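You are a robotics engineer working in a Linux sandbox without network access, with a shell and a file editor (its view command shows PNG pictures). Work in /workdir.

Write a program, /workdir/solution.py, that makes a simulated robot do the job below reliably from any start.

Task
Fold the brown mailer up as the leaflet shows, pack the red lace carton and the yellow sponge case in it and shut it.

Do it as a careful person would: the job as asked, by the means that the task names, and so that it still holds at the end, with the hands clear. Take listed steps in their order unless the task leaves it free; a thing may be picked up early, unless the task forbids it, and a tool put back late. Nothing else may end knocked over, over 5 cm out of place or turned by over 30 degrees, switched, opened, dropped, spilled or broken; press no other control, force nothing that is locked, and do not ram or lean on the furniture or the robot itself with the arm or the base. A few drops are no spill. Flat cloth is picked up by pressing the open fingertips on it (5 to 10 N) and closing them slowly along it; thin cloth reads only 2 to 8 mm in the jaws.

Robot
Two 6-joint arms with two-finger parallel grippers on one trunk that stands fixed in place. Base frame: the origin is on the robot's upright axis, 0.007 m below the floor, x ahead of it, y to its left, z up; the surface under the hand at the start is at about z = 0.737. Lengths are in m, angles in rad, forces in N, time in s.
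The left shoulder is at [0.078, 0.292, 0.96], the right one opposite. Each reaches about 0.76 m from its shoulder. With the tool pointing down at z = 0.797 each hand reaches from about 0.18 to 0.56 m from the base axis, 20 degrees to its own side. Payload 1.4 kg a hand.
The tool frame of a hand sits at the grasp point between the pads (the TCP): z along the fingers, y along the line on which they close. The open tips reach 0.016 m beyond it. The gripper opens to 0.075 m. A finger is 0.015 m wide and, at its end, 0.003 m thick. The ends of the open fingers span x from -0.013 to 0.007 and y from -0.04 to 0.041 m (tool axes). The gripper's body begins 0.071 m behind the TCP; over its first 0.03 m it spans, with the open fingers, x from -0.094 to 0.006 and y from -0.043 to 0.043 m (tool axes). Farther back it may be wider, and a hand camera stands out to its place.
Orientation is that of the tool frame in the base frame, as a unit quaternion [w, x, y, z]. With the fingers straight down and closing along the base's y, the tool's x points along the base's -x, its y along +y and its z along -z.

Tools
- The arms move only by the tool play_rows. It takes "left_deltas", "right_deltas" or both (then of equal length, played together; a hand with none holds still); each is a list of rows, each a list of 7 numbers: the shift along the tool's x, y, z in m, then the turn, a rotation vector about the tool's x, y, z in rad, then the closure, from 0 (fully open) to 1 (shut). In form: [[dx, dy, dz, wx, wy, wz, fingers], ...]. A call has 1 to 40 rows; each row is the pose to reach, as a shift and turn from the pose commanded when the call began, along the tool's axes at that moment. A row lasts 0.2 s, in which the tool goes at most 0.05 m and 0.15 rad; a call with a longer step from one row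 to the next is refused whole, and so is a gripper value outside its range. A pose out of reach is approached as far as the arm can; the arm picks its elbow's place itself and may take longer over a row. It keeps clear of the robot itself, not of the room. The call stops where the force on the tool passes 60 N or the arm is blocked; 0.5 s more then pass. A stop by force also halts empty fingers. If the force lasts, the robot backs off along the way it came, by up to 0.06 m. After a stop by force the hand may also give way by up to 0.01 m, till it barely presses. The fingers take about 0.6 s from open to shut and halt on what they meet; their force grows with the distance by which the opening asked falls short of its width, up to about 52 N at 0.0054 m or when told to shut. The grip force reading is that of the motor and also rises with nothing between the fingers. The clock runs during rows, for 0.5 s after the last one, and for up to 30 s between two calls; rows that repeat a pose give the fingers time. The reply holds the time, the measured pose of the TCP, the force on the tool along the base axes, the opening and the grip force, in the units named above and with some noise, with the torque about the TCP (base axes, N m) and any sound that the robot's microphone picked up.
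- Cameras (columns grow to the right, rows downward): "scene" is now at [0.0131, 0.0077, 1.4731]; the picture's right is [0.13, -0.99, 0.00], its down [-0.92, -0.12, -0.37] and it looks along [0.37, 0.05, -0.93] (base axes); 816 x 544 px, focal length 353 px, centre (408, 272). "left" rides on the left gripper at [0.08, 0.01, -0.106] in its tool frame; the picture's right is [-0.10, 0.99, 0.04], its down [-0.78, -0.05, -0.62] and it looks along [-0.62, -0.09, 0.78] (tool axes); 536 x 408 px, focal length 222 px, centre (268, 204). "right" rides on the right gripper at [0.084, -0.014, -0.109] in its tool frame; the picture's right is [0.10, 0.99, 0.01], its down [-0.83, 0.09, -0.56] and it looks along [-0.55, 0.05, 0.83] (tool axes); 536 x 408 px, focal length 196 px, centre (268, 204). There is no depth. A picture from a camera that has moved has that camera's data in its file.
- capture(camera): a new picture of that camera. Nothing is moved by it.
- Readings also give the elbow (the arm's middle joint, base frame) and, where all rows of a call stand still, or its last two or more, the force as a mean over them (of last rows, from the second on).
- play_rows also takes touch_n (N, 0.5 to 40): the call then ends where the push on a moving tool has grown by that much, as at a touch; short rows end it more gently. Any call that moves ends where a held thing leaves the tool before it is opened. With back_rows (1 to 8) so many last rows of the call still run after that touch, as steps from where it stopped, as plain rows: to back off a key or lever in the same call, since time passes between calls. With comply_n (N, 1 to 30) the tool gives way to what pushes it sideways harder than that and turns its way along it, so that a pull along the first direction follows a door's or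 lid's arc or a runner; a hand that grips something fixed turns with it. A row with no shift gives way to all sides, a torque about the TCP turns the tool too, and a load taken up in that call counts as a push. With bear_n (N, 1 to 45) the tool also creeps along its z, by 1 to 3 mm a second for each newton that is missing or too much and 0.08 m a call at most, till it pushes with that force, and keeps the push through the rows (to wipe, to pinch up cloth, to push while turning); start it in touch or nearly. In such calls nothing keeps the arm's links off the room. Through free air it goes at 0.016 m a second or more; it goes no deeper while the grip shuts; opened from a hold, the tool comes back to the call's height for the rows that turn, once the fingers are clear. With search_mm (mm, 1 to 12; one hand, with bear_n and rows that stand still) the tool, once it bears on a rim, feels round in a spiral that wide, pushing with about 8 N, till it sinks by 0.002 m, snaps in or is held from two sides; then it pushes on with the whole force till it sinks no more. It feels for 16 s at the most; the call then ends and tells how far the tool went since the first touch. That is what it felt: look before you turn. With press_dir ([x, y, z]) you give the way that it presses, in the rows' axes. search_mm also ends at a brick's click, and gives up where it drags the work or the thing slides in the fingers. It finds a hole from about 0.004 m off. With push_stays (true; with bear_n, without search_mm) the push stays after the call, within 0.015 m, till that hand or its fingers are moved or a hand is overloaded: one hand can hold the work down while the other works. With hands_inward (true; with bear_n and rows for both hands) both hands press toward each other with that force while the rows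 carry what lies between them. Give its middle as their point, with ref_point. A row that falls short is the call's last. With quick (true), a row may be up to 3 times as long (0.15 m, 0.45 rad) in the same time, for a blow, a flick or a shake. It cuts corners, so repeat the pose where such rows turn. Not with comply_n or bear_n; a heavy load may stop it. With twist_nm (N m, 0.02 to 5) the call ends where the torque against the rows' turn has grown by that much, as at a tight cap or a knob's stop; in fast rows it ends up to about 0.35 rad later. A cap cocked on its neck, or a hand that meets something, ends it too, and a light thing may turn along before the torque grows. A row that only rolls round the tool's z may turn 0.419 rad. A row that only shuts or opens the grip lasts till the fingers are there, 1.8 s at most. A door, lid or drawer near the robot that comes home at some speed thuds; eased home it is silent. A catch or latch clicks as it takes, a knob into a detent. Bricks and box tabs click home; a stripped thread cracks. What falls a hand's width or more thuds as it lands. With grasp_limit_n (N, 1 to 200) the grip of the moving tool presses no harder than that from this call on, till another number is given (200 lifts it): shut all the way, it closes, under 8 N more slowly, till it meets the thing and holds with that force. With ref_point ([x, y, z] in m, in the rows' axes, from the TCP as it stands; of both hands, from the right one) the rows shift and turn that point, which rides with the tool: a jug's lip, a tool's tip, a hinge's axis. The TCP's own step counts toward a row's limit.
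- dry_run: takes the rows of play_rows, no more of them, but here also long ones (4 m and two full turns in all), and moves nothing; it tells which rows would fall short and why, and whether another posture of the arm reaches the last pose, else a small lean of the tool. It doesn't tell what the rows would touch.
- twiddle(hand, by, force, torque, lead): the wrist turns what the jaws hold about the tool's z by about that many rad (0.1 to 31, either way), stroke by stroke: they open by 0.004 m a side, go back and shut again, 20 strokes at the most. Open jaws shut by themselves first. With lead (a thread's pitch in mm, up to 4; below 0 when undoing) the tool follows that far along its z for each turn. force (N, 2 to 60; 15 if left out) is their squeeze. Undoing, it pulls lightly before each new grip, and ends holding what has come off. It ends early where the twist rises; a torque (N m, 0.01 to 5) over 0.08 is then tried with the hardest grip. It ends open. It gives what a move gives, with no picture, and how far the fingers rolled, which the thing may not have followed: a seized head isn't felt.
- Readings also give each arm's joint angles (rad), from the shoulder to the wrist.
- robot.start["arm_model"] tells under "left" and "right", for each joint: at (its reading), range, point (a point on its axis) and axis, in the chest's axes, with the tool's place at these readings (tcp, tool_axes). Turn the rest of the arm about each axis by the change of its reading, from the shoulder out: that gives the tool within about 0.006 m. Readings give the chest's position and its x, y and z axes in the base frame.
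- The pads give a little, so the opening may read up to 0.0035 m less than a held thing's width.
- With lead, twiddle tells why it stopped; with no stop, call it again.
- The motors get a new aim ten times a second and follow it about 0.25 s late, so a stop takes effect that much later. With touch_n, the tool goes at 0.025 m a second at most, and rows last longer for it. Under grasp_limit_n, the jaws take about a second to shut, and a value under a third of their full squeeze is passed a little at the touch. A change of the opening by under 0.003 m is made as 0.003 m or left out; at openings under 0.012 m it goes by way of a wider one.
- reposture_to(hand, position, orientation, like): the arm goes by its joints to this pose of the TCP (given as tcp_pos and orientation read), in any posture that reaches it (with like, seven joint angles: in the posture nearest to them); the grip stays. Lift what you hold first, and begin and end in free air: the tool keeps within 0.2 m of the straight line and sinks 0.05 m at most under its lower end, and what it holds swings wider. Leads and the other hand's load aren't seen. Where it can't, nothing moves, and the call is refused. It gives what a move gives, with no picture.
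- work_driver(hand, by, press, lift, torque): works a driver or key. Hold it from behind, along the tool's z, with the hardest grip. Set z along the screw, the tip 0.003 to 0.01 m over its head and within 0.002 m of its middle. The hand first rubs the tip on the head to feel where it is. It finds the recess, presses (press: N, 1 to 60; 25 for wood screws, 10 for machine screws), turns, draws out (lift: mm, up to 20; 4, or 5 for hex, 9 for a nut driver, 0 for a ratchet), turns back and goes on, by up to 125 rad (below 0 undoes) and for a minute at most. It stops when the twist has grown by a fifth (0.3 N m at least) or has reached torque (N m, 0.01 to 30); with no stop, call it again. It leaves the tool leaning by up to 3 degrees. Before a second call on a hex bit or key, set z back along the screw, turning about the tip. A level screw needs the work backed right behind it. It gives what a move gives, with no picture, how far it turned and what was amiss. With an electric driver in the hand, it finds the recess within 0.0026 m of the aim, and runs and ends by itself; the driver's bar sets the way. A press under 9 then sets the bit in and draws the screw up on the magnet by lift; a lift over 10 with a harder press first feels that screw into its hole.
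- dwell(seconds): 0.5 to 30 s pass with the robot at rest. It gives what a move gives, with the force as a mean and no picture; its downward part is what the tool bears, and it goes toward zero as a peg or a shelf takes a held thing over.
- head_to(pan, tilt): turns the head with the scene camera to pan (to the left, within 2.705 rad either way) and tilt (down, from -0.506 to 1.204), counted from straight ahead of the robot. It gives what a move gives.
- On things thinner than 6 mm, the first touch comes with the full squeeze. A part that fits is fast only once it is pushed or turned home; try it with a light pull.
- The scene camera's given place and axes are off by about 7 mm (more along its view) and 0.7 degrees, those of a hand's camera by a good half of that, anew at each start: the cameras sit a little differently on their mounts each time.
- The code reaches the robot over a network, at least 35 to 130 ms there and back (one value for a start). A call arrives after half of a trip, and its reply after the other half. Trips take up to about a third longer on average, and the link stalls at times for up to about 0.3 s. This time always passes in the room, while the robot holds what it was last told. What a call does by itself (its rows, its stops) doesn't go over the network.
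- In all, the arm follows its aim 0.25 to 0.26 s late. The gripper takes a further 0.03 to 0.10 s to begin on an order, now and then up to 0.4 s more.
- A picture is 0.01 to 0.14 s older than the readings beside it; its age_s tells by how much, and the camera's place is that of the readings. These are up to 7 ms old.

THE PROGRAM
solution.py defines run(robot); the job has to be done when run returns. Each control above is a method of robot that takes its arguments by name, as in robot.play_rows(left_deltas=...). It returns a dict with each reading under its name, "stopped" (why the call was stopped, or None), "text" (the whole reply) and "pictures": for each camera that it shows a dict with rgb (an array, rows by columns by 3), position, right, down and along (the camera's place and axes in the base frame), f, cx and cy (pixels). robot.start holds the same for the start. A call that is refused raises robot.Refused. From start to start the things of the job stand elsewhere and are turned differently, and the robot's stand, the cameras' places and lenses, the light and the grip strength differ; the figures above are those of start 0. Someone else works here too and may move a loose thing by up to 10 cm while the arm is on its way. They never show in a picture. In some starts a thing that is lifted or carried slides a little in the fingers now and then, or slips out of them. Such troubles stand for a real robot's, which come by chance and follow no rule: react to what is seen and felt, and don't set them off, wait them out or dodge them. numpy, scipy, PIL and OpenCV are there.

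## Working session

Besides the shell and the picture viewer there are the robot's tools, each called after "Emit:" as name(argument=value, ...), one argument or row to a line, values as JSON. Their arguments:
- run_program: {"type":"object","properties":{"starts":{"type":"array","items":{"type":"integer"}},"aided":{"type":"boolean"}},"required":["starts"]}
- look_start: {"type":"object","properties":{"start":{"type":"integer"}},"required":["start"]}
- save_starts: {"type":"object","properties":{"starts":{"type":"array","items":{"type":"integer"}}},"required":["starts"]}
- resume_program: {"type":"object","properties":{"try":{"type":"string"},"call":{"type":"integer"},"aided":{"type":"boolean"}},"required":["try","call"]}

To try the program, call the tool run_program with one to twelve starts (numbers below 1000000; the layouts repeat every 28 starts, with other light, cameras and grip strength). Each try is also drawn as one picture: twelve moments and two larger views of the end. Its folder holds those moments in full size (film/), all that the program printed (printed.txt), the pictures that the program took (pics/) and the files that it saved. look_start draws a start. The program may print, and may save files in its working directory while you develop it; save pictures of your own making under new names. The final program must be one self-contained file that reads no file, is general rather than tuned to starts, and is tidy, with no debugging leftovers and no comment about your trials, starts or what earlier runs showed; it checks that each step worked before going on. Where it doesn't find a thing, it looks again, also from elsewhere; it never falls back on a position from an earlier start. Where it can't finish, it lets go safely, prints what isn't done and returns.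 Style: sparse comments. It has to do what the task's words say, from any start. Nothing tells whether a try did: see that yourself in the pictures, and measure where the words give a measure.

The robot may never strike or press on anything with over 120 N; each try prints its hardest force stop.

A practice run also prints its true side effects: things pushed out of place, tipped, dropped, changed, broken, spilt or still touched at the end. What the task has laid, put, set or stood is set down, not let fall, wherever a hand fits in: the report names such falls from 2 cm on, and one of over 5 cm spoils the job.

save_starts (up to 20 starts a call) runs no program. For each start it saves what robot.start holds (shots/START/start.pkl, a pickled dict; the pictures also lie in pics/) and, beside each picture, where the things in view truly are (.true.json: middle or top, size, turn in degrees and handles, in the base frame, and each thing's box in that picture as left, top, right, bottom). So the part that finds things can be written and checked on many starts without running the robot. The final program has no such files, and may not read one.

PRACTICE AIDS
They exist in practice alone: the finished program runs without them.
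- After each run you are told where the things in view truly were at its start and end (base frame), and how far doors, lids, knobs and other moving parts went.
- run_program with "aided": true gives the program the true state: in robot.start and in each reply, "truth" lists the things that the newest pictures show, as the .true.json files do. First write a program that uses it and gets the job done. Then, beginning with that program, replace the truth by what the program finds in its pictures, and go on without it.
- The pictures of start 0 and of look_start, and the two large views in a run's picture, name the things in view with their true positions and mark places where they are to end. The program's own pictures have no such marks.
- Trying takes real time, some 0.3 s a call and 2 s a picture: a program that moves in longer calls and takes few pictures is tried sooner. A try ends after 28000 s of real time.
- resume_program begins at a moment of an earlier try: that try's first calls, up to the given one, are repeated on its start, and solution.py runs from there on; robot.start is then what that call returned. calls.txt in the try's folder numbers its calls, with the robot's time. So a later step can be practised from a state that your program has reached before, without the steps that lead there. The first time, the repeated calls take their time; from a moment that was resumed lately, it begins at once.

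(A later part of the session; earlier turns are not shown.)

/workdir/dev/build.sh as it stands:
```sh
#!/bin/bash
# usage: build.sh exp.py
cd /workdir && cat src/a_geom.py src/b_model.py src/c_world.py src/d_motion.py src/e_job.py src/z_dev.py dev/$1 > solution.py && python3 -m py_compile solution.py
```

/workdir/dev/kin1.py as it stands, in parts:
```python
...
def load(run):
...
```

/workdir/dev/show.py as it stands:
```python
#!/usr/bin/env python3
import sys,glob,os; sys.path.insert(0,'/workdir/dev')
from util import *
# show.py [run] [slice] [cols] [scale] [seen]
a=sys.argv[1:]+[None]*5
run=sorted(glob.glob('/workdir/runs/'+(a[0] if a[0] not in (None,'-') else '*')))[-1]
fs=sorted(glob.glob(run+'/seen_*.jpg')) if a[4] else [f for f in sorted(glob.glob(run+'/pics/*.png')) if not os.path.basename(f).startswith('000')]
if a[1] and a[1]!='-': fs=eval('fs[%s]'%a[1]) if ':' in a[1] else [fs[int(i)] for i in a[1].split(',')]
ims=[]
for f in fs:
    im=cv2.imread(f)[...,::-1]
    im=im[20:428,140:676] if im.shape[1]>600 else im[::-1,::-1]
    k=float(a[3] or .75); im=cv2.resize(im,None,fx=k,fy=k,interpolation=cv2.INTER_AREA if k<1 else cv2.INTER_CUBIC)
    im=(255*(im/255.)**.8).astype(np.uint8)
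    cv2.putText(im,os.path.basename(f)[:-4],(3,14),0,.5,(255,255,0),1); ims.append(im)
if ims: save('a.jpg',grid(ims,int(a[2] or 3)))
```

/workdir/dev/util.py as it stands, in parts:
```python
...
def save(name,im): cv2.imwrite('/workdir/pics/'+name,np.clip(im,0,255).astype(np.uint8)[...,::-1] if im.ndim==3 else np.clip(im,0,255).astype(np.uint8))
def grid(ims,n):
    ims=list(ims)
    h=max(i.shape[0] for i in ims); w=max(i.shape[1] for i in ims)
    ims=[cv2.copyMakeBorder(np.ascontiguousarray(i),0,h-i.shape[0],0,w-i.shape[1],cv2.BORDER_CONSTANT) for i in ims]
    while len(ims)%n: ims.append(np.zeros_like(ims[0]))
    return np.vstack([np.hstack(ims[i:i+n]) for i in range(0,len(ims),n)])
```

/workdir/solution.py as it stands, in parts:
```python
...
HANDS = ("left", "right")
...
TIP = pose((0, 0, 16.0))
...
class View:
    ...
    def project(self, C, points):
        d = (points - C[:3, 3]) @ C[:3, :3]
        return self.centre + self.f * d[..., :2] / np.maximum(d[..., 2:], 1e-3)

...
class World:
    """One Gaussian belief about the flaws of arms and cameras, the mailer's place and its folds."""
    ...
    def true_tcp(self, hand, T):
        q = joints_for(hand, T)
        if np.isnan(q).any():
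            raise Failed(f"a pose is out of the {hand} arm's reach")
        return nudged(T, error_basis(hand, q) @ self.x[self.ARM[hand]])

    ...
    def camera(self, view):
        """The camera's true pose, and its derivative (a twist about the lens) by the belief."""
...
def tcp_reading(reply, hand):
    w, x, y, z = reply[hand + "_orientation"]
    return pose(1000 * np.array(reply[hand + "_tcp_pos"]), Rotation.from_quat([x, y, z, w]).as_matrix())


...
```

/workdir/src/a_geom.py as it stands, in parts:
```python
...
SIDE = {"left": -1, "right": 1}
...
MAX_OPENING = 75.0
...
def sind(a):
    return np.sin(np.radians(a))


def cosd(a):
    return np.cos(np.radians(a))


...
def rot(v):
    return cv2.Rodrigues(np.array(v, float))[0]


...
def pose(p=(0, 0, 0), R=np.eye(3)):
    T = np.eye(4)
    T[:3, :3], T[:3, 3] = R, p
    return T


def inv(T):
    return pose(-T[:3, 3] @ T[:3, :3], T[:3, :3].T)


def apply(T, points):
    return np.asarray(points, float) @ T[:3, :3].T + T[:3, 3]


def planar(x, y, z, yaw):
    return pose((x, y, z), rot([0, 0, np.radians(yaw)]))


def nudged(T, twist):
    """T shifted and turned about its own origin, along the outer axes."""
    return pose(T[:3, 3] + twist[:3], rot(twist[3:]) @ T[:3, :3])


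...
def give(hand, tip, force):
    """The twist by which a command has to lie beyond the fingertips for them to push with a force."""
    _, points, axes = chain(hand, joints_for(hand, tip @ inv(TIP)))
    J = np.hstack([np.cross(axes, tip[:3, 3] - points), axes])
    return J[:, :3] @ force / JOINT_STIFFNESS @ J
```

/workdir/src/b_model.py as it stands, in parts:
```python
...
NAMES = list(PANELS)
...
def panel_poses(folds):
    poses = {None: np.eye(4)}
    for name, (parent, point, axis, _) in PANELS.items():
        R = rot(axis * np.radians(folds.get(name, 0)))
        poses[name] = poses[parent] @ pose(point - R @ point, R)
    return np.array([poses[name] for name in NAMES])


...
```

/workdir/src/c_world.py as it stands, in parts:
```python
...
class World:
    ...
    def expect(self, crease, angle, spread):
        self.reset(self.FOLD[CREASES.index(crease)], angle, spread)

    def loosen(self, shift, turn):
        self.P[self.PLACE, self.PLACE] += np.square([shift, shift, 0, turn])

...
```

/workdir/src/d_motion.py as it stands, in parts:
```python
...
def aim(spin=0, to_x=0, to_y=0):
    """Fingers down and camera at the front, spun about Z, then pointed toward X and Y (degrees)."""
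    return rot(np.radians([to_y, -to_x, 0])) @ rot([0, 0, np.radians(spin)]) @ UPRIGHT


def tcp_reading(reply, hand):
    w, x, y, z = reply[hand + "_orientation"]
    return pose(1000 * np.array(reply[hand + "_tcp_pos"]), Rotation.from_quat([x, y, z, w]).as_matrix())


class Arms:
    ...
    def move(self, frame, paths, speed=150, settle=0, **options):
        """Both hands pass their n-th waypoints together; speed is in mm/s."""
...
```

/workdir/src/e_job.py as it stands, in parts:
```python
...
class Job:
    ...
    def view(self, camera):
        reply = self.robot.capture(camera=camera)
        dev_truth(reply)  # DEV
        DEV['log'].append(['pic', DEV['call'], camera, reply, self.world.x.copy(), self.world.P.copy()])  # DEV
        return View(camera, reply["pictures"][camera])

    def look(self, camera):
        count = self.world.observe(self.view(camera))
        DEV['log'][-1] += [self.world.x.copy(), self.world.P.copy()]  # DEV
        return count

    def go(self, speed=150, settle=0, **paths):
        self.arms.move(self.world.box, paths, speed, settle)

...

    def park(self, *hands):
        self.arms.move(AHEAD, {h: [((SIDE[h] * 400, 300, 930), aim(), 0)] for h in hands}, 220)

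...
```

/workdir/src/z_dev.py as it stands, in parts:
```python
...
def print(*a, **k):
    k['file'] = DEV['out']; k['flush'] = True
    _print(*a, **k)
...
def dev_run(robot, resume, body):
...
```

View /workdir/pics/a.jpg

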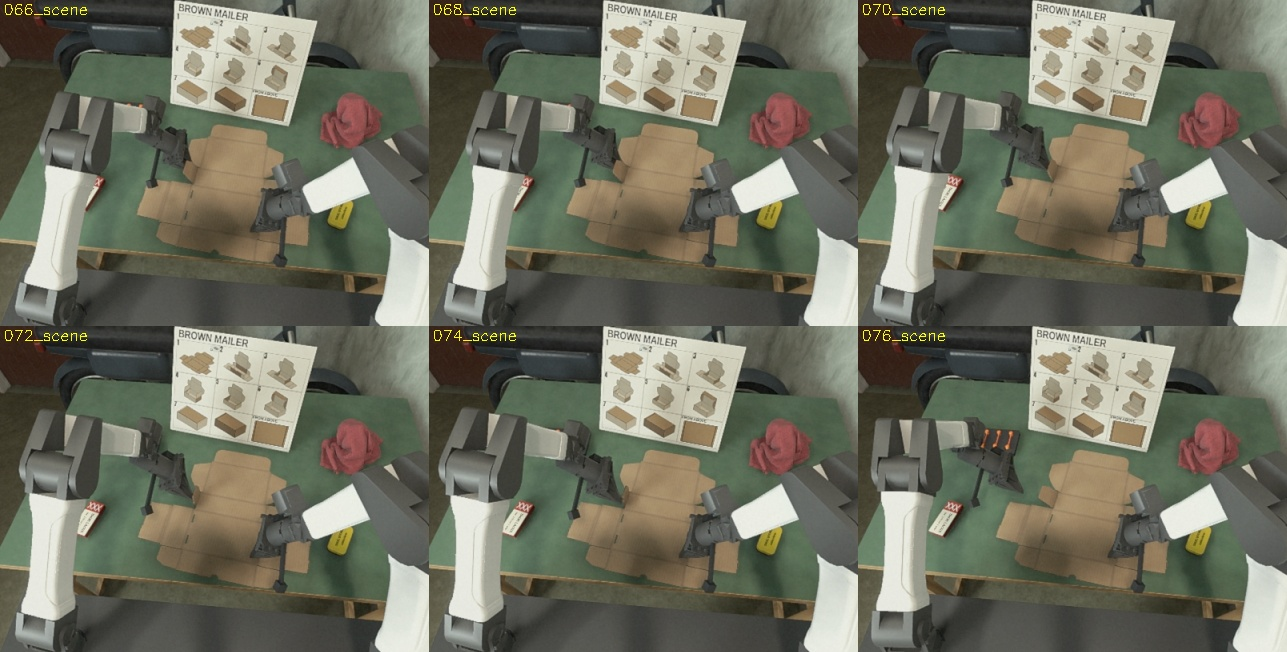

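```bash
cd /workdir && cat > dev/x.py <<'E'
def body(j):
    w=j.world
    w.loosen(8,3); w.expect('left back ear',47,5); w.expect('right back ear',15,5); j.look('scene'); j.look('left')
    R=aim(0,20,10)
    def P(x,z): return ((-x,92,z),R,0)
    def arc(a,r=40): return P(105+r*cosd(a)+2*sind(a),r*sind(a)-2*cosd(a))
    j.go(80,0,left=[P(170,15)]+[arc(a) for a in np.linspace(40,172,7)])
    R=aim(0,0,5)
    j.go(80,0,left=[arc(a) for a in (140,110,80)]+[((-115,92,80),R,0),((-105,92,80),R,50)])
    w.expect('left back ear',85,10); j.look('left')
    j.go(80,0,left=[((-105,92,30),R,50),((-105,92,30),R,0)])
    j.view('scene')
    def Q(a): 
        p=apply(panel_poses({'back':a})[NAMES.index('back')],(-105,92,30))
        return (p,aim(0,0,5+a*.45),0)
    for a in (15,30,45,60,75,90):
        j.go(40,0,left=[Q(a)])
        if a%30==0: j.view('scene')
    j.view('right')
    p,R,_=Q(90)
    j.go(40,3,left=[(p,R,40)])
    j.view('scene');j.view('right')
def run(robot): dev_run(robot, ('023_start13',60), body)
E
dev/build.sh x.py
```

```text
(no output)
```

Emit:
resume_program(
  try="023_start13",
  call=60,
  aided=true,
)

```text
start 13: the program ran to its end; ended at 111 s after 20 calls; force stops 0; side effects: mailer is still touched; picture: runs/024_start13/film.png
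truly, at the start (base frame, m): brown mailer middle [0.386, 0.013, 0.733], turned -95.0 degrees; red lace carton middle [0.41, 0.41, 0.741], turned 165.0 degrees; brown mailer inside top [0.39, 0.013, 0.735], turned -95.0 degrees; yellow sponge case middle [0.406, -0.316, 0.741], turned -24.0 degrees; brown mailer right front ear middle [0.278, -0.113, 0.733], turned to -0.0 degrees (shut 90.0, open 0.0); brown mailer left wall top middle [0.402, 0.187, 0.733], turned to 0.0 degrees (shut 90.0, open 0.0); brown mailer left outer wall middle [0.399, 0.152, 0.733], turned to 0.0 degrees (shut 90.0, open 0.0); brown mailer left front ear middle [0.302, 0.156, 0.733], turned to -0.0 degrees (shut 90.0, open 0.0); brown mailer right outer wall middle [0.374, -0.126, 0.733], turned to 0.0 degrees (shut 90.0, open 0.0); brown mailer left inner wall middle [0.405, 0.221, 0.733], turned to 0.0 degrees (shut 90.0, open 0.0); brown mailer right wall top middle [0.371, -0.161, 0.733], turned to 0.0 degrees (shut 90.0, open 0.0); brown mailer right inner wall middle [0.368, -0.195, 0.733], turned to 0.0 degrees (shut 90.0, open 0.0); brown mailer front wall middle [0.289, 0.022, 0.733], turned to 0.0 degrees (shut 90.0, open 0.0); brown mailer left back ear middle [0.495, 0.139, 0.733], turned to 0.0 degrees (shut 90.0, open 0.0); brown mailer right back ear middle [0.471, -0.13, 0.733], turned to 0.0 degrees (shut 90.0, open 0.0); brown mailer back wall middle [0.484, 0.004, 0.733], turned to -0.0 degrees (shut 90.0, open 0.0)
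truly, at the end (base frame, m): brown mailer middle [0.386, 0.015, 0.733], turned -95.0 degrees; red lace carton middle [0.41, 0.41, 0.741], turned 165.0 degrees; brown mailer inside top [0.39, 0.015, 0.735], turned -95.0 degrees; yellow sponge case middle [0.406, -0.316, 0.741], turned -24.0 degrees; brown mailer left back ear middle [0.486, 0.112, 0.768], turned to 88.4 degrees (shut 90.0, open 0.0); brown mailer left outer wall middle [0.399, 0.155, 0.733], turned to 0.0 degrees (shut 90.0, open 0.0); brown mailer right front ear middle [0.278, -0.11, 0.734], turned to 0.0 degrees (shut 90.0, open 0.0); brown mailer right outer wall middle [0.374, -0.124, 0.733], turned to 0.3 degrees (shut 90.0, open 0.0); brown mailer left wall top middle [0.402, 0.189, 0.734], turned to 3.3 degrees (shut 90.0, open 0.0); brown mailer right wall top middle [0.37, -0.159, 0.734], turned to -0.1 degrees (shut 90.0, open 0.0); brown mailer front wall middle [0.289, 0.024, 0.734], turned to 1.3 degrees (shut 90.0, open 0.0); brown mailer back wall middle [0.483, 0.006, 0.739], turned to 10.4 degrees (shut 90.0, open 0.0); brown mailer left inner wall middle [0.405, 0.224, 0.735], turned to -1.4 degrees (shut 90.0, open 0.0); brown mailer right inner wall middle [0.367, -0.193, 0.734], turned to -0.1 degrees (shut 90.0, open 0.0); brown mailer left front ear middle [0.302, 0.158, 0.734], turned to 0.0 degrees (shut 90.0, open 0.0); brown mailer right back ear middle [0.469, -0.126, 0.747], turned to 15.7 degrees (shut 90.0, open 0.0)
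truly, parts that move: brown mailer right front ear turns from 90 (shut) to 0 (open) degrees: -0 at the start, -0 to -0 on the way, 0 at the end; brown mailer left wall top turns from 90 (shut) to 0 (open) degrees: 0 at the start, 0 to 3.3 on the way, 3.3 at the end; brown mailer left outer wall turns from 90 (shut) to 0 (open) degrees: 0 at the start, 0 to 0 on the way, 0 at the end; brown mailer left front ear turns from 90 (shut) to 0 (open) degrees: -0 at the start, -0 to -0 on the way, 0 at the end; brown mailer right outer wall turns from 90 (shut) to 0 (open) degrees: 0 at the start, 0 to 0.7 on the way, 0.3 at the end; brown mailer left inner wall turns from 90 (shut) to 0 (open) degrees: 0 at the start, -1.6 to 0 on the way, -1.4 at the end; brown mailer right wall top turns from 90 (shut) to 0 (open) degrees: 0 at the start, -0.1 to 0 on the way, -0.1 at the end; brown mailer right inner wall turns from 90 (shut) to 0 (open) degrees: 0 at the start, -0.1 to 0 on the way, -0.1 at the end
```

```bash
cd /workdir && dev/log; dev/show.py - -6: 3 .8
```

```text
/workdir/runs/024_start13
  TRUE [0.391, 0.01, 0.733] -98.0 tilt 0 Lbe=47 Ltop=3 Linner=-2 Rbe=16
  seen 1 scene 254 of 334 [389.5  11.9 734.7 -97.9] Lbe=48 Rbe=15
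  TRUE [0.391, 0.01, 0.733] -98.0 tilt 0 Lbe=47 Ltop=3 Linner=-2 Rbe=16
  seen 2 left 166 of 234 [389.7  11.9 734.7 -97.9] Lbe=48 Rbe=15
#63 t97 | L [-68,91,9] e[-2,-1,2] F[-3,-6,4] w0 Lbe=172
#64 t100 | L [-106,93,82] e[-1,1,2] F[1,2,0] w50 Lbe=88
  TRUE [0.392, 0.01, 0.733] -98.0 tilt 0 Lbe=88 Ltop=3 Linner=-2 Rbe=16
  seen 3 left 155 of 211 [389.7  11.7 734.7 -97.9] Lbe=87 Rbe=15
#66 t103 | L [-105,90,30] e[0,-2,0] F[0,-3,0] w2 Lbe=90
  TRUE [0.392, 0.01, 0.733] -98.0 tilt 0 Lbe=90 Ltop=3 Linner=-2 Rbe=16
#68 t104 | L [-106,85,34] e[-1,2,-2] F[2,10,-3] w2 back=7
#69 t105 | L [-107,78,38] e[-2,4,-1] F[2,8,-2] w2 back=14
  TRUE [0.39, 0.012, 0.734] -97.0 tilt 1 front=1 back=14 Lbe=90 Ltop=3 Linner=-2 Rbe=16
#71 t106 | L [-108,70,41] e[-3,6,1] F[0,8,-3] w2 back=21
#72 t107 | L [-109,63,41] e[-4,9,3] F[-1,8,-3] w2 back=28
  TRUE [0.387, 0.014, 0.734] -96.0 tilt 1 front=1 back=28 Lbe=91 Ltop=3 Linner=-1 Rbe=16
#74 t108 | L [-111,55,39] e[-6,10,6] F[1,7,-3] w2 back=36
#75 t109 | L [-110,50,37] e[-5,12,10] F[-2,1,10] w2 back=44
  TRUE [0.386, 0.015, 0.733] -95.0 tilt 0 front=1 back=44 Lbe=91 Ltop=3 Linner=-1 Rbe=16
  TRUE [0.386, 0.015, 0.733] -95.0 tilt 0 front=1 back=44 Lbe=91 Ltop=3 Linner=-1 Rbe=16
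#78 t111 | L [-106,38,27] e[-1,0,0] F[0,1,-1] w40 back=10 Lbe=88
  TRUE [0.386, 0.015, 0.733] -95.0 tilt 0 front=1 back=10 Lbe=88 Ltop=3 Linner=-1 Rbe=16
  TRUE [0.386, 0.015, 0.733] -95.0 tilt 0 front=1 back=10 Lbe=88 Ltop=3 Linner=-1 Rbe=16
```

View /workdir/pics/a.jpg

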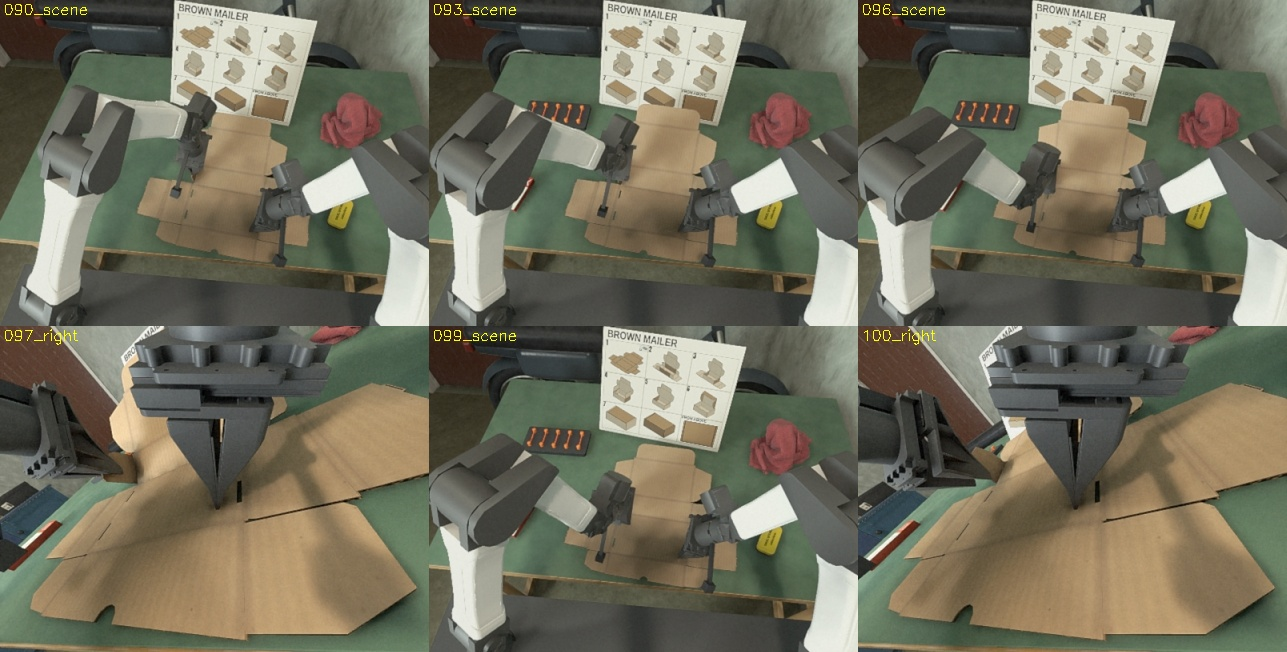

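```bash
cd /workdir && cat > dev/x.py <<'E'
def body(j):
    w=j.world
    L=aim(0,25,0)
    j.go(100,0,left=[((-106,10,90),aim(0,0,30),0),((-50,-20,60),L,0),((-50,-20,10),L,0),((-50,-20,-12),L,0)])
    j.go(100,0,right=[((90,-45,60),aim(0,-25,10),0),((190,60,90),aim(0,-25,10),0)])
    w.loosen(8,3); w.expect('back',10,5); j.look('scene'); j.look('right')
    B=panel_poses({'back':0})[NAMES.index('back')]
    R=aim(0,-20,10)
    def P(x,z): return ((x,85,z),R,0)
    def arc(a,r=45): return P(105+r*cosd(a)+3*sind(a),3+r*sind(a)-2*cosd(a))
    j.go(80,0,right=[P(185,20),P(180,4),P(160,6),arc(30)])
    for top,t in ((90,0),(90,5),(90,10),(90,15),(90,30),(90,60),(125,0),(125,30),(125,30)):
        print('hold',top,t)
        j.go(80,0,right=[arc(a) for a in np.linspace(30,top,5)])
        while t>0: j.robot.dwell(seconds=min(t,30)); t-=30
        j.go(80,0,right=[arc(a) for a in np.linspace(top,20,5)]+[P(175,10)])
    j.robot.dwell(seconds=30); j.view('right')
def run(robot): dev_run(robot, ('024_start13',80), body)
E
dev/build.sh x.py
```

```text
(no output)
```

Emit:
resume_program(
  try="024_start13",
  call=80,
  aided=true,
)

```text
start 13: the program ran to its end; ended at 376 s after 33 calls; force stops 0; side effects: mailer is still touched; mailer left back ear is still touched; picture: runs/025_start13/film.png
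truly, at the start (base frame, m): brown mailer middle [0.386, 0.013, 0.733], turned -95.0 degrees; red lace carton middle [0.41, 0.41, 0.741], turned 165.0 degrees; brown mailer inside top [0.39, 0.013, 0.735], turned -95.0 degrees; yellow sponge case middle [0.406, -0.316, 0.741], turned -24.0 degrees; brown mailer right front ear middle [0.278, -0.113, 0.733], turned to -0.0 degrees (shut 90.0, open 0.0); brown mailer left wall top middle [0.402, 0.187, 0.733], turned to 0.0 degrees (shut 90.0, open 0.0); brown mailer left outer wall middle [0.399, 0.152, 0.733], turned to 0.0 degrees (shut 90.0, open 0.0); brown mailer left front ear middle [0.302, 0.156, 0.733], turned to -0.0 degrees (shut 90.0, open 0.0); brown mailer right outer wall middle [0.374, -0.126, 0.733], turned to 0.0 degrees (shut 90.0, open 0.0); brown mailer left inner wall middle [0.405, 0.221, 0.733], turned to 0.0 degrees (shut 90.0, open 0.0); brown mailer right wall top middle [0.371, -0.161, 0.733], turned to 0.0 degrees (shut 90.0, open 0.0); brown mailer right inner wall middle [0.368, -0.195, 0.733], turned to 0.0 degrees (shut 90.0, open 0.0); brown mailer front wall middle [0.289, 0.022, 0.733], turned to 0.0 degrees (shut 90.0, open 0.0); brown mailer left back ear middle [0.495, 0.139, 0.733], turned to 0.0 degrees (shut 90.0, open 0.0); brown mailer right back ear middle [0.471, -0.13, 0.733], turned to 0.0 degrees (shut 90.0, open 0.0); brown mailer back wall middle [0.484, 0.004, 0.733], turned to -0.0 degrees (shut 90.0, open 0.0)
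truly, at the end (base frame, m): brown mailer middle [0.386, 0.014, 0.733], turned -95.0 degrees; brown mailer inside top [0.39, 0.014, 0.735], turned -95.0 degrees; yellow sponge case middle [0.406, -0.316, 0.741], turned -24.0 degrees; brown mailer right back ear middle [0.472, -0.108, 0.762], turned to 71.2 degrees (shut 90.0, open 0.0); brown mailer right wall top middle [0.371, -0.16, 0.734], turned to -0.1 degrees (shut 90.0, open 0.0); brown mailer right inner wall middle [0.368, -0.194, 0.734], turned to -0.1 degrees (shut 90.0, open 0.0); brown mailer right outer wall middle [0.374, -0.125, 0.733], turned to 0.2 degrees (shut 90.0, open 0.0); brown mailer left outer wall middle [0.398, 0.154, 0.733], turned to 0.0 degrees (shut 90.0, open 0.0); brown mailer back wall middle [0.483, 0.006, 0.734], turned to 1.2 degrees (shut 90.0, open 0.0); brown mailer left back ear middle [0.49, 0.105, 0.763], turned to 100.2 degrees (shut 90.0, open 0.0); brown mailer front wall middle [0.288, 0.023, 0.734], turned to 1.2 degrees (shut 90.0, open 0.0); brown mailer left wall top middle [0.401, 0.188, 0.734], turned to 3.4 degrees (shut 90.0, open 0.0); brown mailer right lid wing middle [0.571, -0.123, 0.735], turned to 0.0 degrees (shut 90.0, open 0.0); brown mailer left front ear middle [0.301, 0.157, 0.734], turned to 0.0 degrees (shut 90.0, open 0.0); brown mailer left inner wall middle [0.403, 0.223, 0.735], turned to -1.4 degrees (shut 90.0, open 0.0); brown mailer right front ear middle [0.278, -0.112, 0.734], turned to 0.0 degrees (shut 90.0, open 0.0)
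truly, parts that move: brown mailer right front ear turns from 90 (shut) to 0 (open) degrees: -0 at the start, -0 to -0 on the way, 0 at the end; brown mailer left wall top turns from 90 (shut) to 0 (open) degrees: 0 at the start, 0 to 3.4 on the way, 3.4 at the end; brown mailer left outer wall turns from 90 (shut) to 0 (open) degrees: 0 at the start, 0 to 0 on the way, 0 at the end; brown mailer left front ear turns from 90 (shut) to 0 (open) degrees: -0 at the start, -0 to -0 on the way, 0 at the end; brown mailer right outer wall turns from 90 (shut) to 0 (open) degrees: 0 at the start, 0 to 0.6 on the way, 0.2 at the end; brown mailer left inner wall turns from 90 (shut) to 0 (open) degrees: 0 at the start, -1.5 to 0 on the way, -1.4 at the end; brown mailer right wall top turns from 90 (shut) to 0 (open) degrees: 0 at the start, -0.1 to 0 on the way, -0.1 at the end; brown mailer right inner wall turns from 90 (shut) to 0 (open) degrees: 0 at the start, -0.1 to 0 on the way, -0.1 at the end
```

```bash
cd /workdir && dev/log
```

```text
/workdir/runs/025_start13
#81 t115 | L [-43,-9,1] e[7,11,13] F[-4,-1,21] w0 front=1 Lbe=96 Ltop=3 Linner=-1 Rbe=16
#82 t118 | R [190,59,90] e[0,-1,0] F[0,-4,1] w0 back=2 Lbe=99
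  TRUE [0.386, 0.015, 0.733] -95.0 tilt 0 front=1 back=2 Lbe=99 Ltop=3 Linner=-1 Rbe=16
  seen 1 scene 248 of 338 [384.7  17.3 734.7 -94.8] back=1 Lbe=87 Rbe=15
  TRUE [0.386, 0.015, 0.733] -95.0 tilt 0 front=1 back=2 Lbe=99 Ltop=3 Linner=-1 Rbe=16
  seen 2 right 143 of 238 [384.4  17.2 734.7 -94.9] back=1 Lbe=87 Rbe=16
#85 t121 | l [-38,-2,1] e[8,10,13] F[-5,2,19] w0 | R [158,83,20] e[13,-2,-4] F[5,0,0] w0 Rbe=28
hold 90 0
#86 t122 | R [113,84,47] e[5,-1,-1] F[2,-3,0] w0 Rbe=81
#87 t124 | R [176,86,11] e[1,1,1] F[-1,5,-2] w0 Rbe=39
hold 90 5
#88 t126 | R [110,84,47] e[2,-1,-1] F[3,-4,1] w0 Rbe=86
#90 t134 | R [176,84,9] e[1,-1,-1] F[-1,-2,1] w0 Rbe=48
hold 90 10
#91 t136 | R [110,85,48] e[2,0,0] F[4,-5,0] w0 Rbe=86
#93 t148 | R [176,84,10] e[1,-1,0] F[0,-3,1] w0 Rbe=49
hold 90 15
#94 t150 | R [110,83,48] e[2,-2,0] F[4,-5,1] w0 Rbe=85
#96 t168 | R [177,85,10] e[2,0,0] F[-1,2,-1] w0 Rbe=49
hold 90 30
#97 t170 | R [111,85,48] e[3,0,0] F[2,-4,2] w0 Rbe=84
#99 t203 | R [177,83,8] e[2,-2,-2] F[-1,3,-1] w0 Rbe=49
hold 90 60
#100 t204 | R [110,84,47] e[2,-1,-1] F[4,-5,1] w0 Rbe=86
#103 t268 | R [174,85,10] e[-1,0,0] F[-1,2,0] w0 Rbe=50
hold 125 0
#104 t270 | R [85,85,41] e[3,0,0] F[3,-6,1] w0 Rbe=119
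#105 t273 | R [175,85,9] e[0,0,-1] F[-2,2,1] w0 Rbe=60
hold 125 30
#106 t276 | R [85,85,40] e[3,0,-1] F[3,-6,1] w0 Rbe=120
#108 t309 | R [176,85,10] e[1,0,0] F[0,2,1] w0 Lbe=100 Rbe=71
hold 125 30
#109 t312 | R [84,85,41] e[2,0,0] F[1,0,-1] w0 Rbe=121
#111 t346 | R [176,85,9] e[1,0,-1] F[-1,0,1] w0 Rbe=71
  TRUE [0.386, 0.014, 0.733] -95.0 tilt 0 front=1 back=1 Lbe=100 Ltop=3 Linner=-1 Rbe=71
```

```bash
cd /workdir && cat > dev/t3.py <<'E'
import sys,os; sys.path.insert(0,'/workdir'); sys.path.insert(0,'/workdir/dev'); os.chdir('/tmp')
from solution import *
import util
def model(w):
    P=[]
    for s in (1,-1):
        P.append(np.array([(7,0,0),(-13,0,0),(-88,0,-87),(3,0,-87),(7,0,0),(7,3,0),(3,24,-87),(3,0,-87),(3,24,-87),(-88,24,-87),(-13,3,0)])*[1,s,1]+[0,s*w/2,0])
    for z in (-87,-117): P.append(np.array([(6,43,z),(6,-43,z),(-94,-43,z),(-94,43,z),(6,43,z)]))
    return P
ims=[]
for run,call,crop in (('024_start13',77,None),('024_start13',80,None),('025_start13',84,None),('025_start13',113,None)):
    L=pickle.load(open(f'/workdir/runs/{run}/log.pkl','rb'))
    w=World(L[0][3]); e=[e for e in L[1:] if e[0]=='pic' and e[1]==call][0]; w.x=e[-2]
    r=[p for p in L[1:] if p[0]=='play' and p[1]<call][-1][2]
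    v=View(e[2],e[3]['pictures'][e[2]]); C=w.camera(v)[0]; k=2
    im=cv2.resize((255*(v.rgb/255.)**.6).astype(np.uint8),None,fx=k,fy=k,interpolation=cv2.INTER_CUBIC)
    for h in HANDS:
        T=w.true_tcp(h,tcp_reading(r,h))@TIP
        for p in model(r[h+'_width']*1000):
            cv2.polylines(im,[np.round((v.project(C,apply(T,p))+.5)*k).astype(np.int32)],False,(255,0,0),1)
    ims.append(im[::-1,::-1][:520,:860])
util.save('a.jpg',util.grid([ims[1],ims[2]],2))
E
python3 dev/t3.py
```

```text
(no output)
```

View /workdir/pics/a.jpg

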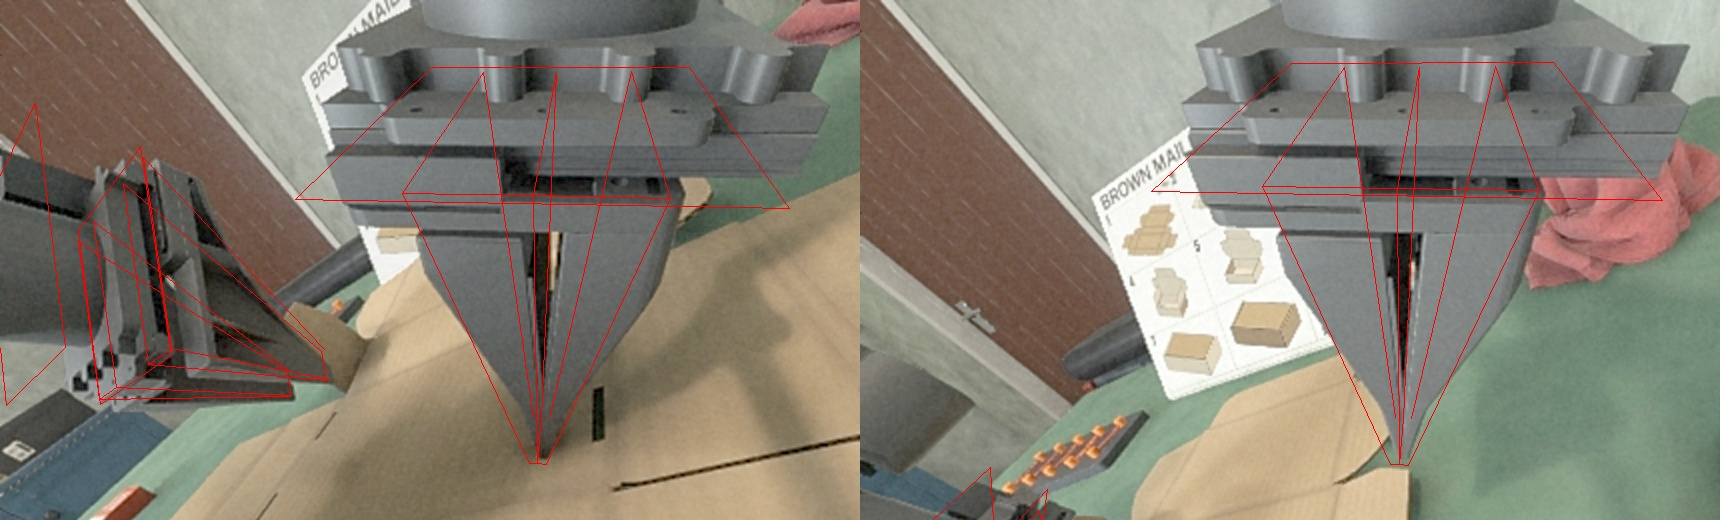

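```bash
cd /workdir && python3 - <<'E'
s=open('src/e_job.py').read()
a=s.index('    def go('); b=s.index('    def park(')
s=s[:a]+'''    def go(self, hand, path, speed=150, settle=0, **options):
        """Waypoints are written for the right hand and may end in a force to push with."""
        box, waypoints = self.world.box, []
        for p, R, opening, *force in path:
            T = box @ sided(hand, pose(p, R))
            if force:
                T = nudged(T, give(hand, T, box[:3, :3] @ (force[0] * np.array([SIDE[hand], 1, 1]))))
            waypoints.append((T[:3, 3], T[:3, :3], opening))
        self.arms.move(np.eye(4), {hand: waypoints}, speed, settle, **options)

    def tip(self, hand):
        return sided(hand, inv(self.world.box) @ self.arms.tip(hand))

    def target(self, hand):
        return sided(hand, inv(self.world.box) @ self.arms.target(hand))

    def lag(self, hand):
        return self.target(hand)[:3, 3] - self.tip(hand)[:3, 3]

'''+s[b:]
open('src/e_job.py','w').write(s)
s=open('src/d_motion.py').read()
s=s.replace('''def tcp_reading(''','''def sided(hand, T):
    return T if hand == "right" else np.diag([-1, 1, 1, 1]) @ T @ np.diag([1, -1, 1, 1])


def lean(degrees):
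    """Leans a hand outward, about Y."""
    return rot([0, np.radians(degrees), 0])


def polar(radius, angle, behind=0):
    """A point in the XZ plane, that far behind a panel that stands at the angle."""
    return np.array([radius * cosd(angle) + behind * sind(angle), 0, radius * sind(angle) - behind * cosd(angle)])


def tcp_reading(''')
open('src/d_motion.py','w').write(s)
E
cat > src/f_fold.py <<'E'

    def hold_floor(self, hand, x, y, tilt):
        R = aim(0, -tilt, 5)
        self.go(hand, [((x, y, 90), R, 0), ((x, y, 12), R, 0)])
        self.go(hand, [((x, y, -4), R, 0), ((x, y, 0), R, 0, (0, 0, -25))], 40)

    def leave(self, hand):
        T = self.tip(hand)
        self.go(hand, [((*T[:2, 3], 100), T[:3, :3], self.arms.opening[hand]), ((210, 0, 110), aim(0, 0, 10), 0)])

    def pry(self, hand, hinge, width, grip, top):
        """Lifts a flat panel by the friction of one pad on its edge, until its crease takes a set."""
        R = hinge[:3, :3] @ lean(7) @ grip
        to_centre = -MAX_OPENING / 2 * R[:, 1] * np.sign(R[:, 1] @ hinge[:3, 0])

        def pad(point, force=(0, 0, 0)):
            return apply(hinge, point) + to_centre, R, MAX_OPENING, hinge[:3, :3] @ force

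        self.go(hand, [pad((width + 7, 0, 90)), pad((width + 7, 0, 10))])
        self.go(hand, [pad((width + 7, 0, -10))], 40)
        table = (self.tip(hand)[:3, 3] - to_centre)[2]
        self.go(hand, [pad((width - 3, 0, table - 6), polar(-8, 0))], 50)
        self.go(hand, [pad((width - 3, 0, table), polar(-8, 0))], 5)
        self.go(hand, [pad(polar(width - 3, a) + (0, 0, table), polar(-8, a)) for a in np.linspace(5, top, 6)], 12, 20)
        return np.linalg.norm(self.lag(hand)) > 8

    def crease(self, hand, hinge, grip, top, tilts):
        """Gets under a pried panel and bends it over."""
        def finger(point, angle):
            return apply(hinge, point), hinge[:3, :3] @ lean(np.interp(angle, (20, 70), tilts)) @ grip, 0

        self.go(hand, [finger((78, 0, 40), 0), finger((75, 0, 1), 0)], 100)
        arc = [finger(polar(48, a, 2), a) for a in np.linspace(12, top, 10)]
        self.go(hand, [finger((55, 0, 1), 0)] + arc, 40, 25)
        self.go(hand, arc[:3:-1] + [finger((40, 0, 90), 50)], 100)

    def turn_front_ear(self, hand, top):
        def finger(angle, z=12):
            x, _, y = polar(52, angle, 3)
            return (105 + x, -66.5 + y, z), aim(np.interp(angle, (0, 100), (70, 0)), -22, np.interp(angle, (0, 100), (10, -5))), 0

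        self.go(hand, [finger(-25, 90), finger(-25)])
        arc = [finger(a) for a in np.linspace(0, top, 10)]
        self.go(hand, arc, 60, 25)
        self.go(hand, arc[:3:-1] + [finger(45), finger(45, 90)], 100)
E
sed -i 's/src\/e_job.py src\/z_dev.py/src\/e_job.py src\/[f-y]_*.py src\/z_dev.py/' dev/build.sh
cat > dev/x.py <<'E'
def body(j):
    j.go('left',[((0,30,40),aim(0,0,0),40)])
    j.go('right',[((190,70,40),aim(90,-40,0),75)]); j.view('right')
    j.go('left',[((0,30,20),aim(0,0,0),40)])
    j.go('right',[((230,0,130),aim(90,-40,0),75)]); j.view('right')
    j.go('right',[((200,0,100),aim(90,0,0),75)])
    j.hold_floor('left',30,40,30)
    FRONT=planar(40,-66.5,0,-90); EAR=planar(105,88,0,0); FLAP=planar(160,0,0,0)
    def off(h,H,top):
        T=j.tip(h); j.go(h,[(T[:3,3]+H[:3,:3]@polar(15,top),T[:3,:3],75),(T[:3,3]+H[:3,:3]@(15,0,30),T[:3,:3],75)],80)
    print(j.pry('right',FRONT,63,aim(180),25)); off('right',FRONT,25)
    j.crease('right',FRONT,aim(180),150,(12,30)); j.view('right')
    for h in ('right','left'):
        j.turn_front_ear(h,143); j.view(h)
        print(j.pry(h,FLAP,80,aim(),33)); off(h,FLAP,33); j.view(h)
        print(j.pry(h,EAR,63,aim(0,0,8),30)); off(h,EAR,30)
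        j.crease(h,EAR,aim(0,0,10),148,(30,25)); j.view(h)
        j.leave(h)
        if h=='right':
            j.leave('left'); j.hold_floor('right',10,-20,15)
    j.view('scene'); j.view('left')
def run(robot): dev_run(robot, ('006_start13',17), body)
E
dev/build.sh x.py
```

```text
(no output)
```

Emit:
resume_program(
  try="006_start13",
  call=17,
  aided=true,
)

```text
start 13: the program ran to its end; ended at 196 s after 73 calls; force stops 0; side effects: mailer is still touched; picture: runs/026_start13/film.png
truly, at the start (base frame, m): brown mailer middle [0.386, 0.013, 0.733], turned -95.0 degrees; red lace carton middle [0.41, 0.41, 0.741], turned 165.0 degrees; brown mailer inside top [0.39, 0.013, 0.735], turned -95.0 degrees; yellow sponge case middle [0.406, -0.316, 0.741], turned -24.0 degrees; brown mailer right front ear middle [0.278, -0.113, 0.733], turned to -0.0 degrees (shut 90.0, open 0.0); brown mailer left wall top middle [0.402, 0.187, 0.733], turned to 0.0 degrees (shut 90.0, open 0.0); brown mailer left outer wall middle [0.399, 0.152, 0.733], turned to 0.0 degrees (shut 90.0, open 0.0); brown mailer left front ear middle [0.302, 0.156, 0.733], turned to -0.0 degrees (shut 90.0, open 0.0); brown mailer right outer wall middle [0.374, -0.126, 0.733], turned to 0.0 degrees (shut 90.0, open 0.0); brown mailer left inner wall middle [0.405, 0.221, 0.733], turned to 0.0 degrees (shut 90.0, open 0.0); brown mailer right wall top middle [0.371, -0.161, 0.733], turned to 0.0 degrees (shut 90.0, open 0.0); brown mailer right inner wall middle [0.368, -0.195, 0.733], turned to 0.0 degrees (shut 90.0, open 0.0); brown mailer front wall middle [0.289, 0.022, 0.733], turned to 0.0 degrees (shut 90.0, open 0.0); brown mailer left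 back ear middle [0.495, 0.139, 0.733], turned to 0.0 degrees (shut 90.0, open 0.0); brown mailer right back ear middle [0.471, -0.13, 0.733], turned to 0.0 degrees (shut 90.0, open 0.0); brown mailer back wall middle [0.484, 0.004, 0.733], turned to -0.0 degrees (shut 90.0, open 0.0)
truly, at the end (base frame, m): brown mailer middle [0.386, 0.013, 0.733], turned -95.0 degrees; red lace carton middle [0.41, 0.41, 0.741], turned 165.0 degrees; brown mailer inside top [0.39, 0.012, 0.735], turned -95.0 degrees; yellow sponge case middle [0.406, -0.316, 0.741], turned -24.0 degrees; brown mailer front wall middle [0.289, 0.021, 0.733], turned to 0.0 degrees (shut 90.0, open 0.0); brown mailer back wall middle [0.484, 0.004, 0.733], turned to -0.0 degrees (shut 90.0, open 0.0); brown mailer left inner wall middle [0.405, 0.221, 0.734], turned to 0.1 degrees (shut 90.0, open 0.0); brown mailer right outer wall middle [0.374, -0.127, 0.734], turned to 0.4 degrees (shut 90.0, open 0.0); brown mailer left wall top middle [0.402, 0.187, 0.734], turned to -0.1 degrees (shut 90.0, open 0.0); brown mailer right front ear middle [0.278, -0.113, 0.733], turned to 0.0 degrees (shut 90.0, open 0.0); brown mailer left outer wall middle [0.399, 0.152, 0.734], turned to 0.4 degrees (shut 90.0, open 0.0); brown mailer right back ear middle [0.473, -0.103, 0.763], turned to 84.3 degrees (shut 90.0, open 0.0); brown mailer right wall top middle [0.37, -0.162, 0.734], turned to -0.1 degrees (shut 90.0, open 0.0); brown mailer left front ear middle [0.302, 0.156, 0.733], turned to 0.0 degrees (shut 90.0, open 0.0); brown mailer left back ear middle [0.492, 0.11, 0.763], turned to 87.3 degrees (shut 90.0, open 0.0); brown mailer right inner wall middle [0.367, -0.196, 0.734], turned to 0.1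 degrees (shut 90.0, open 0.0)
truly, parts that move: brown mailer right front ear turns from 90 (shut) to 0 (open) degrees: -0 at the start, -0 to -0 on the way, 0 at the end; brown mailer left wall top turns from 90 (shut) to 0 (open) degrees: 0 at the start, -0.1 to 11.5 on the way, -0.1 at the end; brown mailer left outer wall turns from 90 (shut) to 0 (open) degrees: 0 at the start, 0 to 5.6 on the way, 0.4 at the end; brown mailer left front ear turns from 90 (shut) to 0 (open) degrees: -0 at the start, -0 to -0 on the way, 0 at the end; brown mailer right outer wall turns from 90 (shut) to 0 (open) degrees: 0 at the start, 0 to 6.9 on the way, 0.4 at the end; brown mailer left inner wall turns from 90 (shut) to 0 (open) degrees: 0 at the start, 0 to 11.1 on the way, 0.1 at the end; brown mailer right wall top turns from 90 (shut) to 0 (open) degrees: 0 at the start, -0.1 to 10.9 on the way, -0.1 at the end; brown mailer right inner wall turns from 90 (shut) to 0 (open) degrees: 0 at the start, 0 to 10.3 on the way, 0.1 at the end
```

```bash
cd /workdir && dev/log
```

```text
/workdir/runs/026_start13
#18 t20 | L [-1,30,41] e[-1,0,1] F[-5,-8,2] w40 
#19 t21 | R [191,70,41] e[1,0,1] F[1,-2,1] w75 
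  TRUE [0.386, 0.013, 0.733] -95.0 tilt 0 
#21 t22 | L [-1,30,21] e[-1,0,1] F[4,6,-2] w40 
#22 t24 | R [231,1,128] e[1,1,-2] F[-1,2,-1] w75 
  TRUE [0.386, 0.013, 0.733] -95.0 tilt 0 
#24 t26 | R [199,0,100] e[-1,0,0] F[2,-5,0] w75 
#25 t28 | L [-30,40,13] e[0,0,1] F[-1,0,2] w0 
#26 t30 | L [-31,36,-1] e[23,2,26] F[-5,2,26] w0 
#27 t32 | R [39,-101,13] e[-1,-2,-1] F[0,0,2] w75 
#28 t34 | R [40,-101,-3] e[0,-1,3] F[4,-2,8] w75 
#29 t35 | l [-31,38,0] e[24,4,27] F[-6,1,27] w0 | R [41,-97,-3] e[4,-28,3] F[0,-17,15] w75 
#30 t37 | R [41,-97,-1] e[3,-28,-2] F[-4,-13,6] w75 
#31 t44 | R [38,-67,23] e[0,-1,-1] F[0,0,-2] w75 
False
#32 t45 | R [38,-82,51] e[1,0,-2] F[-1,2,-3] w75 
#33 t47 | R [40,-141,3] e[0,0,2] F[1,-1,2] w0 
#34 t56 | R [40,-26,26] e[0,0,1] F[1,-2,2] w0 
#35 t58 | R [40,-26,26] e[0,0,1] F[2,-2,2] w0 
#36 t60 | R [41,-105,90] e[1,1,0] F[0,0,-2] w0 
  TRUE [0.386, 0.013, 0.733] -95.0 tilt 0 
#38 t62 | R [151,-91,12] e[0,0,0] F[0,-1,3] w0 
#39 t71 | R [66,-33,11] e[0,-1,-1] F[-1,3,-2] w0 
#40 t73 | R [66,-33,11] e[0,-1,-1] F[-1,2,-1] w0 
#41 t76 | R [144,-33,89] e[0,-2,-1] F[1,-1,0] w0 
  TRUE [0.386, 0.013, 0.733] -95.0 tilt 0 
#43 t78 | R [208,2,15] e[-1,2,0] F[-1,-2,2] w75 
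#44 t80 | R [209,0,0] e[-1,0,5] F[0,-1,15] w74 
#45 t81 | R [204,-1,-1] e[23,-3,2] F[8,0,14] w75 
#46 t83 | R [199,-1,1] e[18,-3,-2] F[3,3,3] w75 
#47 t91 | R [191,-1,39] e[18,-3,-3] F[6,0,-1] w75 Router=7 Rtop=11 Rinner=10
True
#48 t92 | R [205,-2,68] e[-1,-1,-2] F[-1,0,-2] w75 Router=0 Rtop=-0 Rinner=0
  TRUE [0.386, 0.013, 0.733] -95.0 tilt 0 
#50 t94 | R [137,88,16] e[0,0,1] F[0,-1,2] w75 
#51 t96 | R [138,87,2] e[0,-1,7] F[1,-5,15] w74 
#52 t97 | R [130,85,2] e[24,-4,2] F[8,-2,13] w75 
#53 t99 | R [126,86,3] e[20,-4,-2] F[5,1,2] w75 
#54 t106 | R [121,86,27] e[19,-2,-5] F[5,0,0] w75 Rbe=22
True
#55 t107 | R [137,85,56] e[1,-1,-2] F[0,1,-1] w75 Rbe=7
#56 t109 | R [181,89,1] e[1,1,0] F[1,-4,2] w0 
#57 t118 | R [68,87,28] e[3,-1,1] F[2,-4,2] w0 Rbe=145
#58 t120 | R [68,87,28] e[3,-1,1] F[2,-3,2] w0 
#59 t122 | R [146,88,89] e[1,0,-1] F[1,-4,-2] w0 Rbe=84
  TRUE [0.386, 0.013, 0.733] -95.0 tilt 0 Rbe=84
#61 t124 | R [211,1,111] e[1,1,1] F[-2,5,-1] w0 
#62 t127 | L [-210,0,110] e[0,0,0] F[1,5,-1] w0 
#63 t129 | R [11,-20,13] e[1,0,1] F[1,-1,2] w0 
#64 t131 | R [12,-22,-1] e[-20,3,18] F[2,-2,22] w0 
#65 t134 | L [-151,-91,12] e[0,0,0] F[-2,-3,3] w0 
#66 t143 | L [-65,-34,11] e[0,-1,-1] F[1,3,-1] w0 
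#67 t144 | L [-65,-34,11] e[0,-1,-1] F[1,3,-1] w0 
#68 t148 | L [-143,-32,89] e[0,0,-1] F[0,0,-2] w0 
  TRUE [0.386, 0.013, 0.733] -95.0 tilt 0 Rbe=84
#70 t150 | L [-211,0,16] e[-1,0,1] F[0,0,2] w75 
#71 t152 | L [-210,-1,3] e[0,-1,8] F[0,-1,17] w75 
#72 t153 | L [-204,-1,2] e[-23,-2,3] F[-9,1,14] w75 
#73 t155 | L [-200,-1,4] e[-19,-1,-1] F[-4,4,5] w75 
#74 t163 | L [-192,0,41] e[-20,-1,-3] F[-6,2,0] w75 Louter=6 Ltop=12 Linner=11
True
#75 t164 | L [-208,-1,71] e[0,0,0] F[0,1,-4] w75 Louter=0 Ltop=-0 Linner=0
  TRUE [0.386, 0.013, 0.733] -95.0 tilt 0 Rbe=84
#77 t166 | L [-138,88,14] e[0,0,-1] F[0,-1,2] w75 
#78 t168 | L [-138,87,4] e[-1,-1,9] F[0,-4,17] w75 
#79 t169 | L [-131,87,4] e[-24,-2,3] F[-7,-2,13] w75 
#80 t171 | L [-126,87,6] e[-20,-1,-1] F[-4,2,6] w75 
#81 t178 | L [-122,87,30] e[-20,0,-4] F[-4,2,-1] w75 Lbe=22
True
#82 t180 | L [-137,87,59] e[0,-1,-2] F[1,1,-4] w75 Lbe=7
#83 t181 | L [-180,88,2] e[0,0,1] F[-1,-5,1] w0 
#84 t190 | L [-67,87,28] e[-2,-1,0] F[0,-3,1] w0 Lbe=149
#85 t192 | L [-67,87,28] e[-2,-1,0] F[-3,-4,2] w0 
#86 t194 | L [-146,88,89] e[-1,0,-1] F[1,-7,0] w0 Lbe=87
  TRUE [0.386, 0.013, 0.733] -95.0 tilt 0 Lbe=87 Rbe=84
#88 t196 | L [-209,0,112] e[1,0,2] F[0,7,0] w0 
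  TRUE [0.386, 0.013, 0.733] -95.0 tilt 0 Lbe=87 Rbe=84
  TRUE [0.386, 0.013, 0.733] -95.0 tilt 0 Lbe=87 Rbe=84
```

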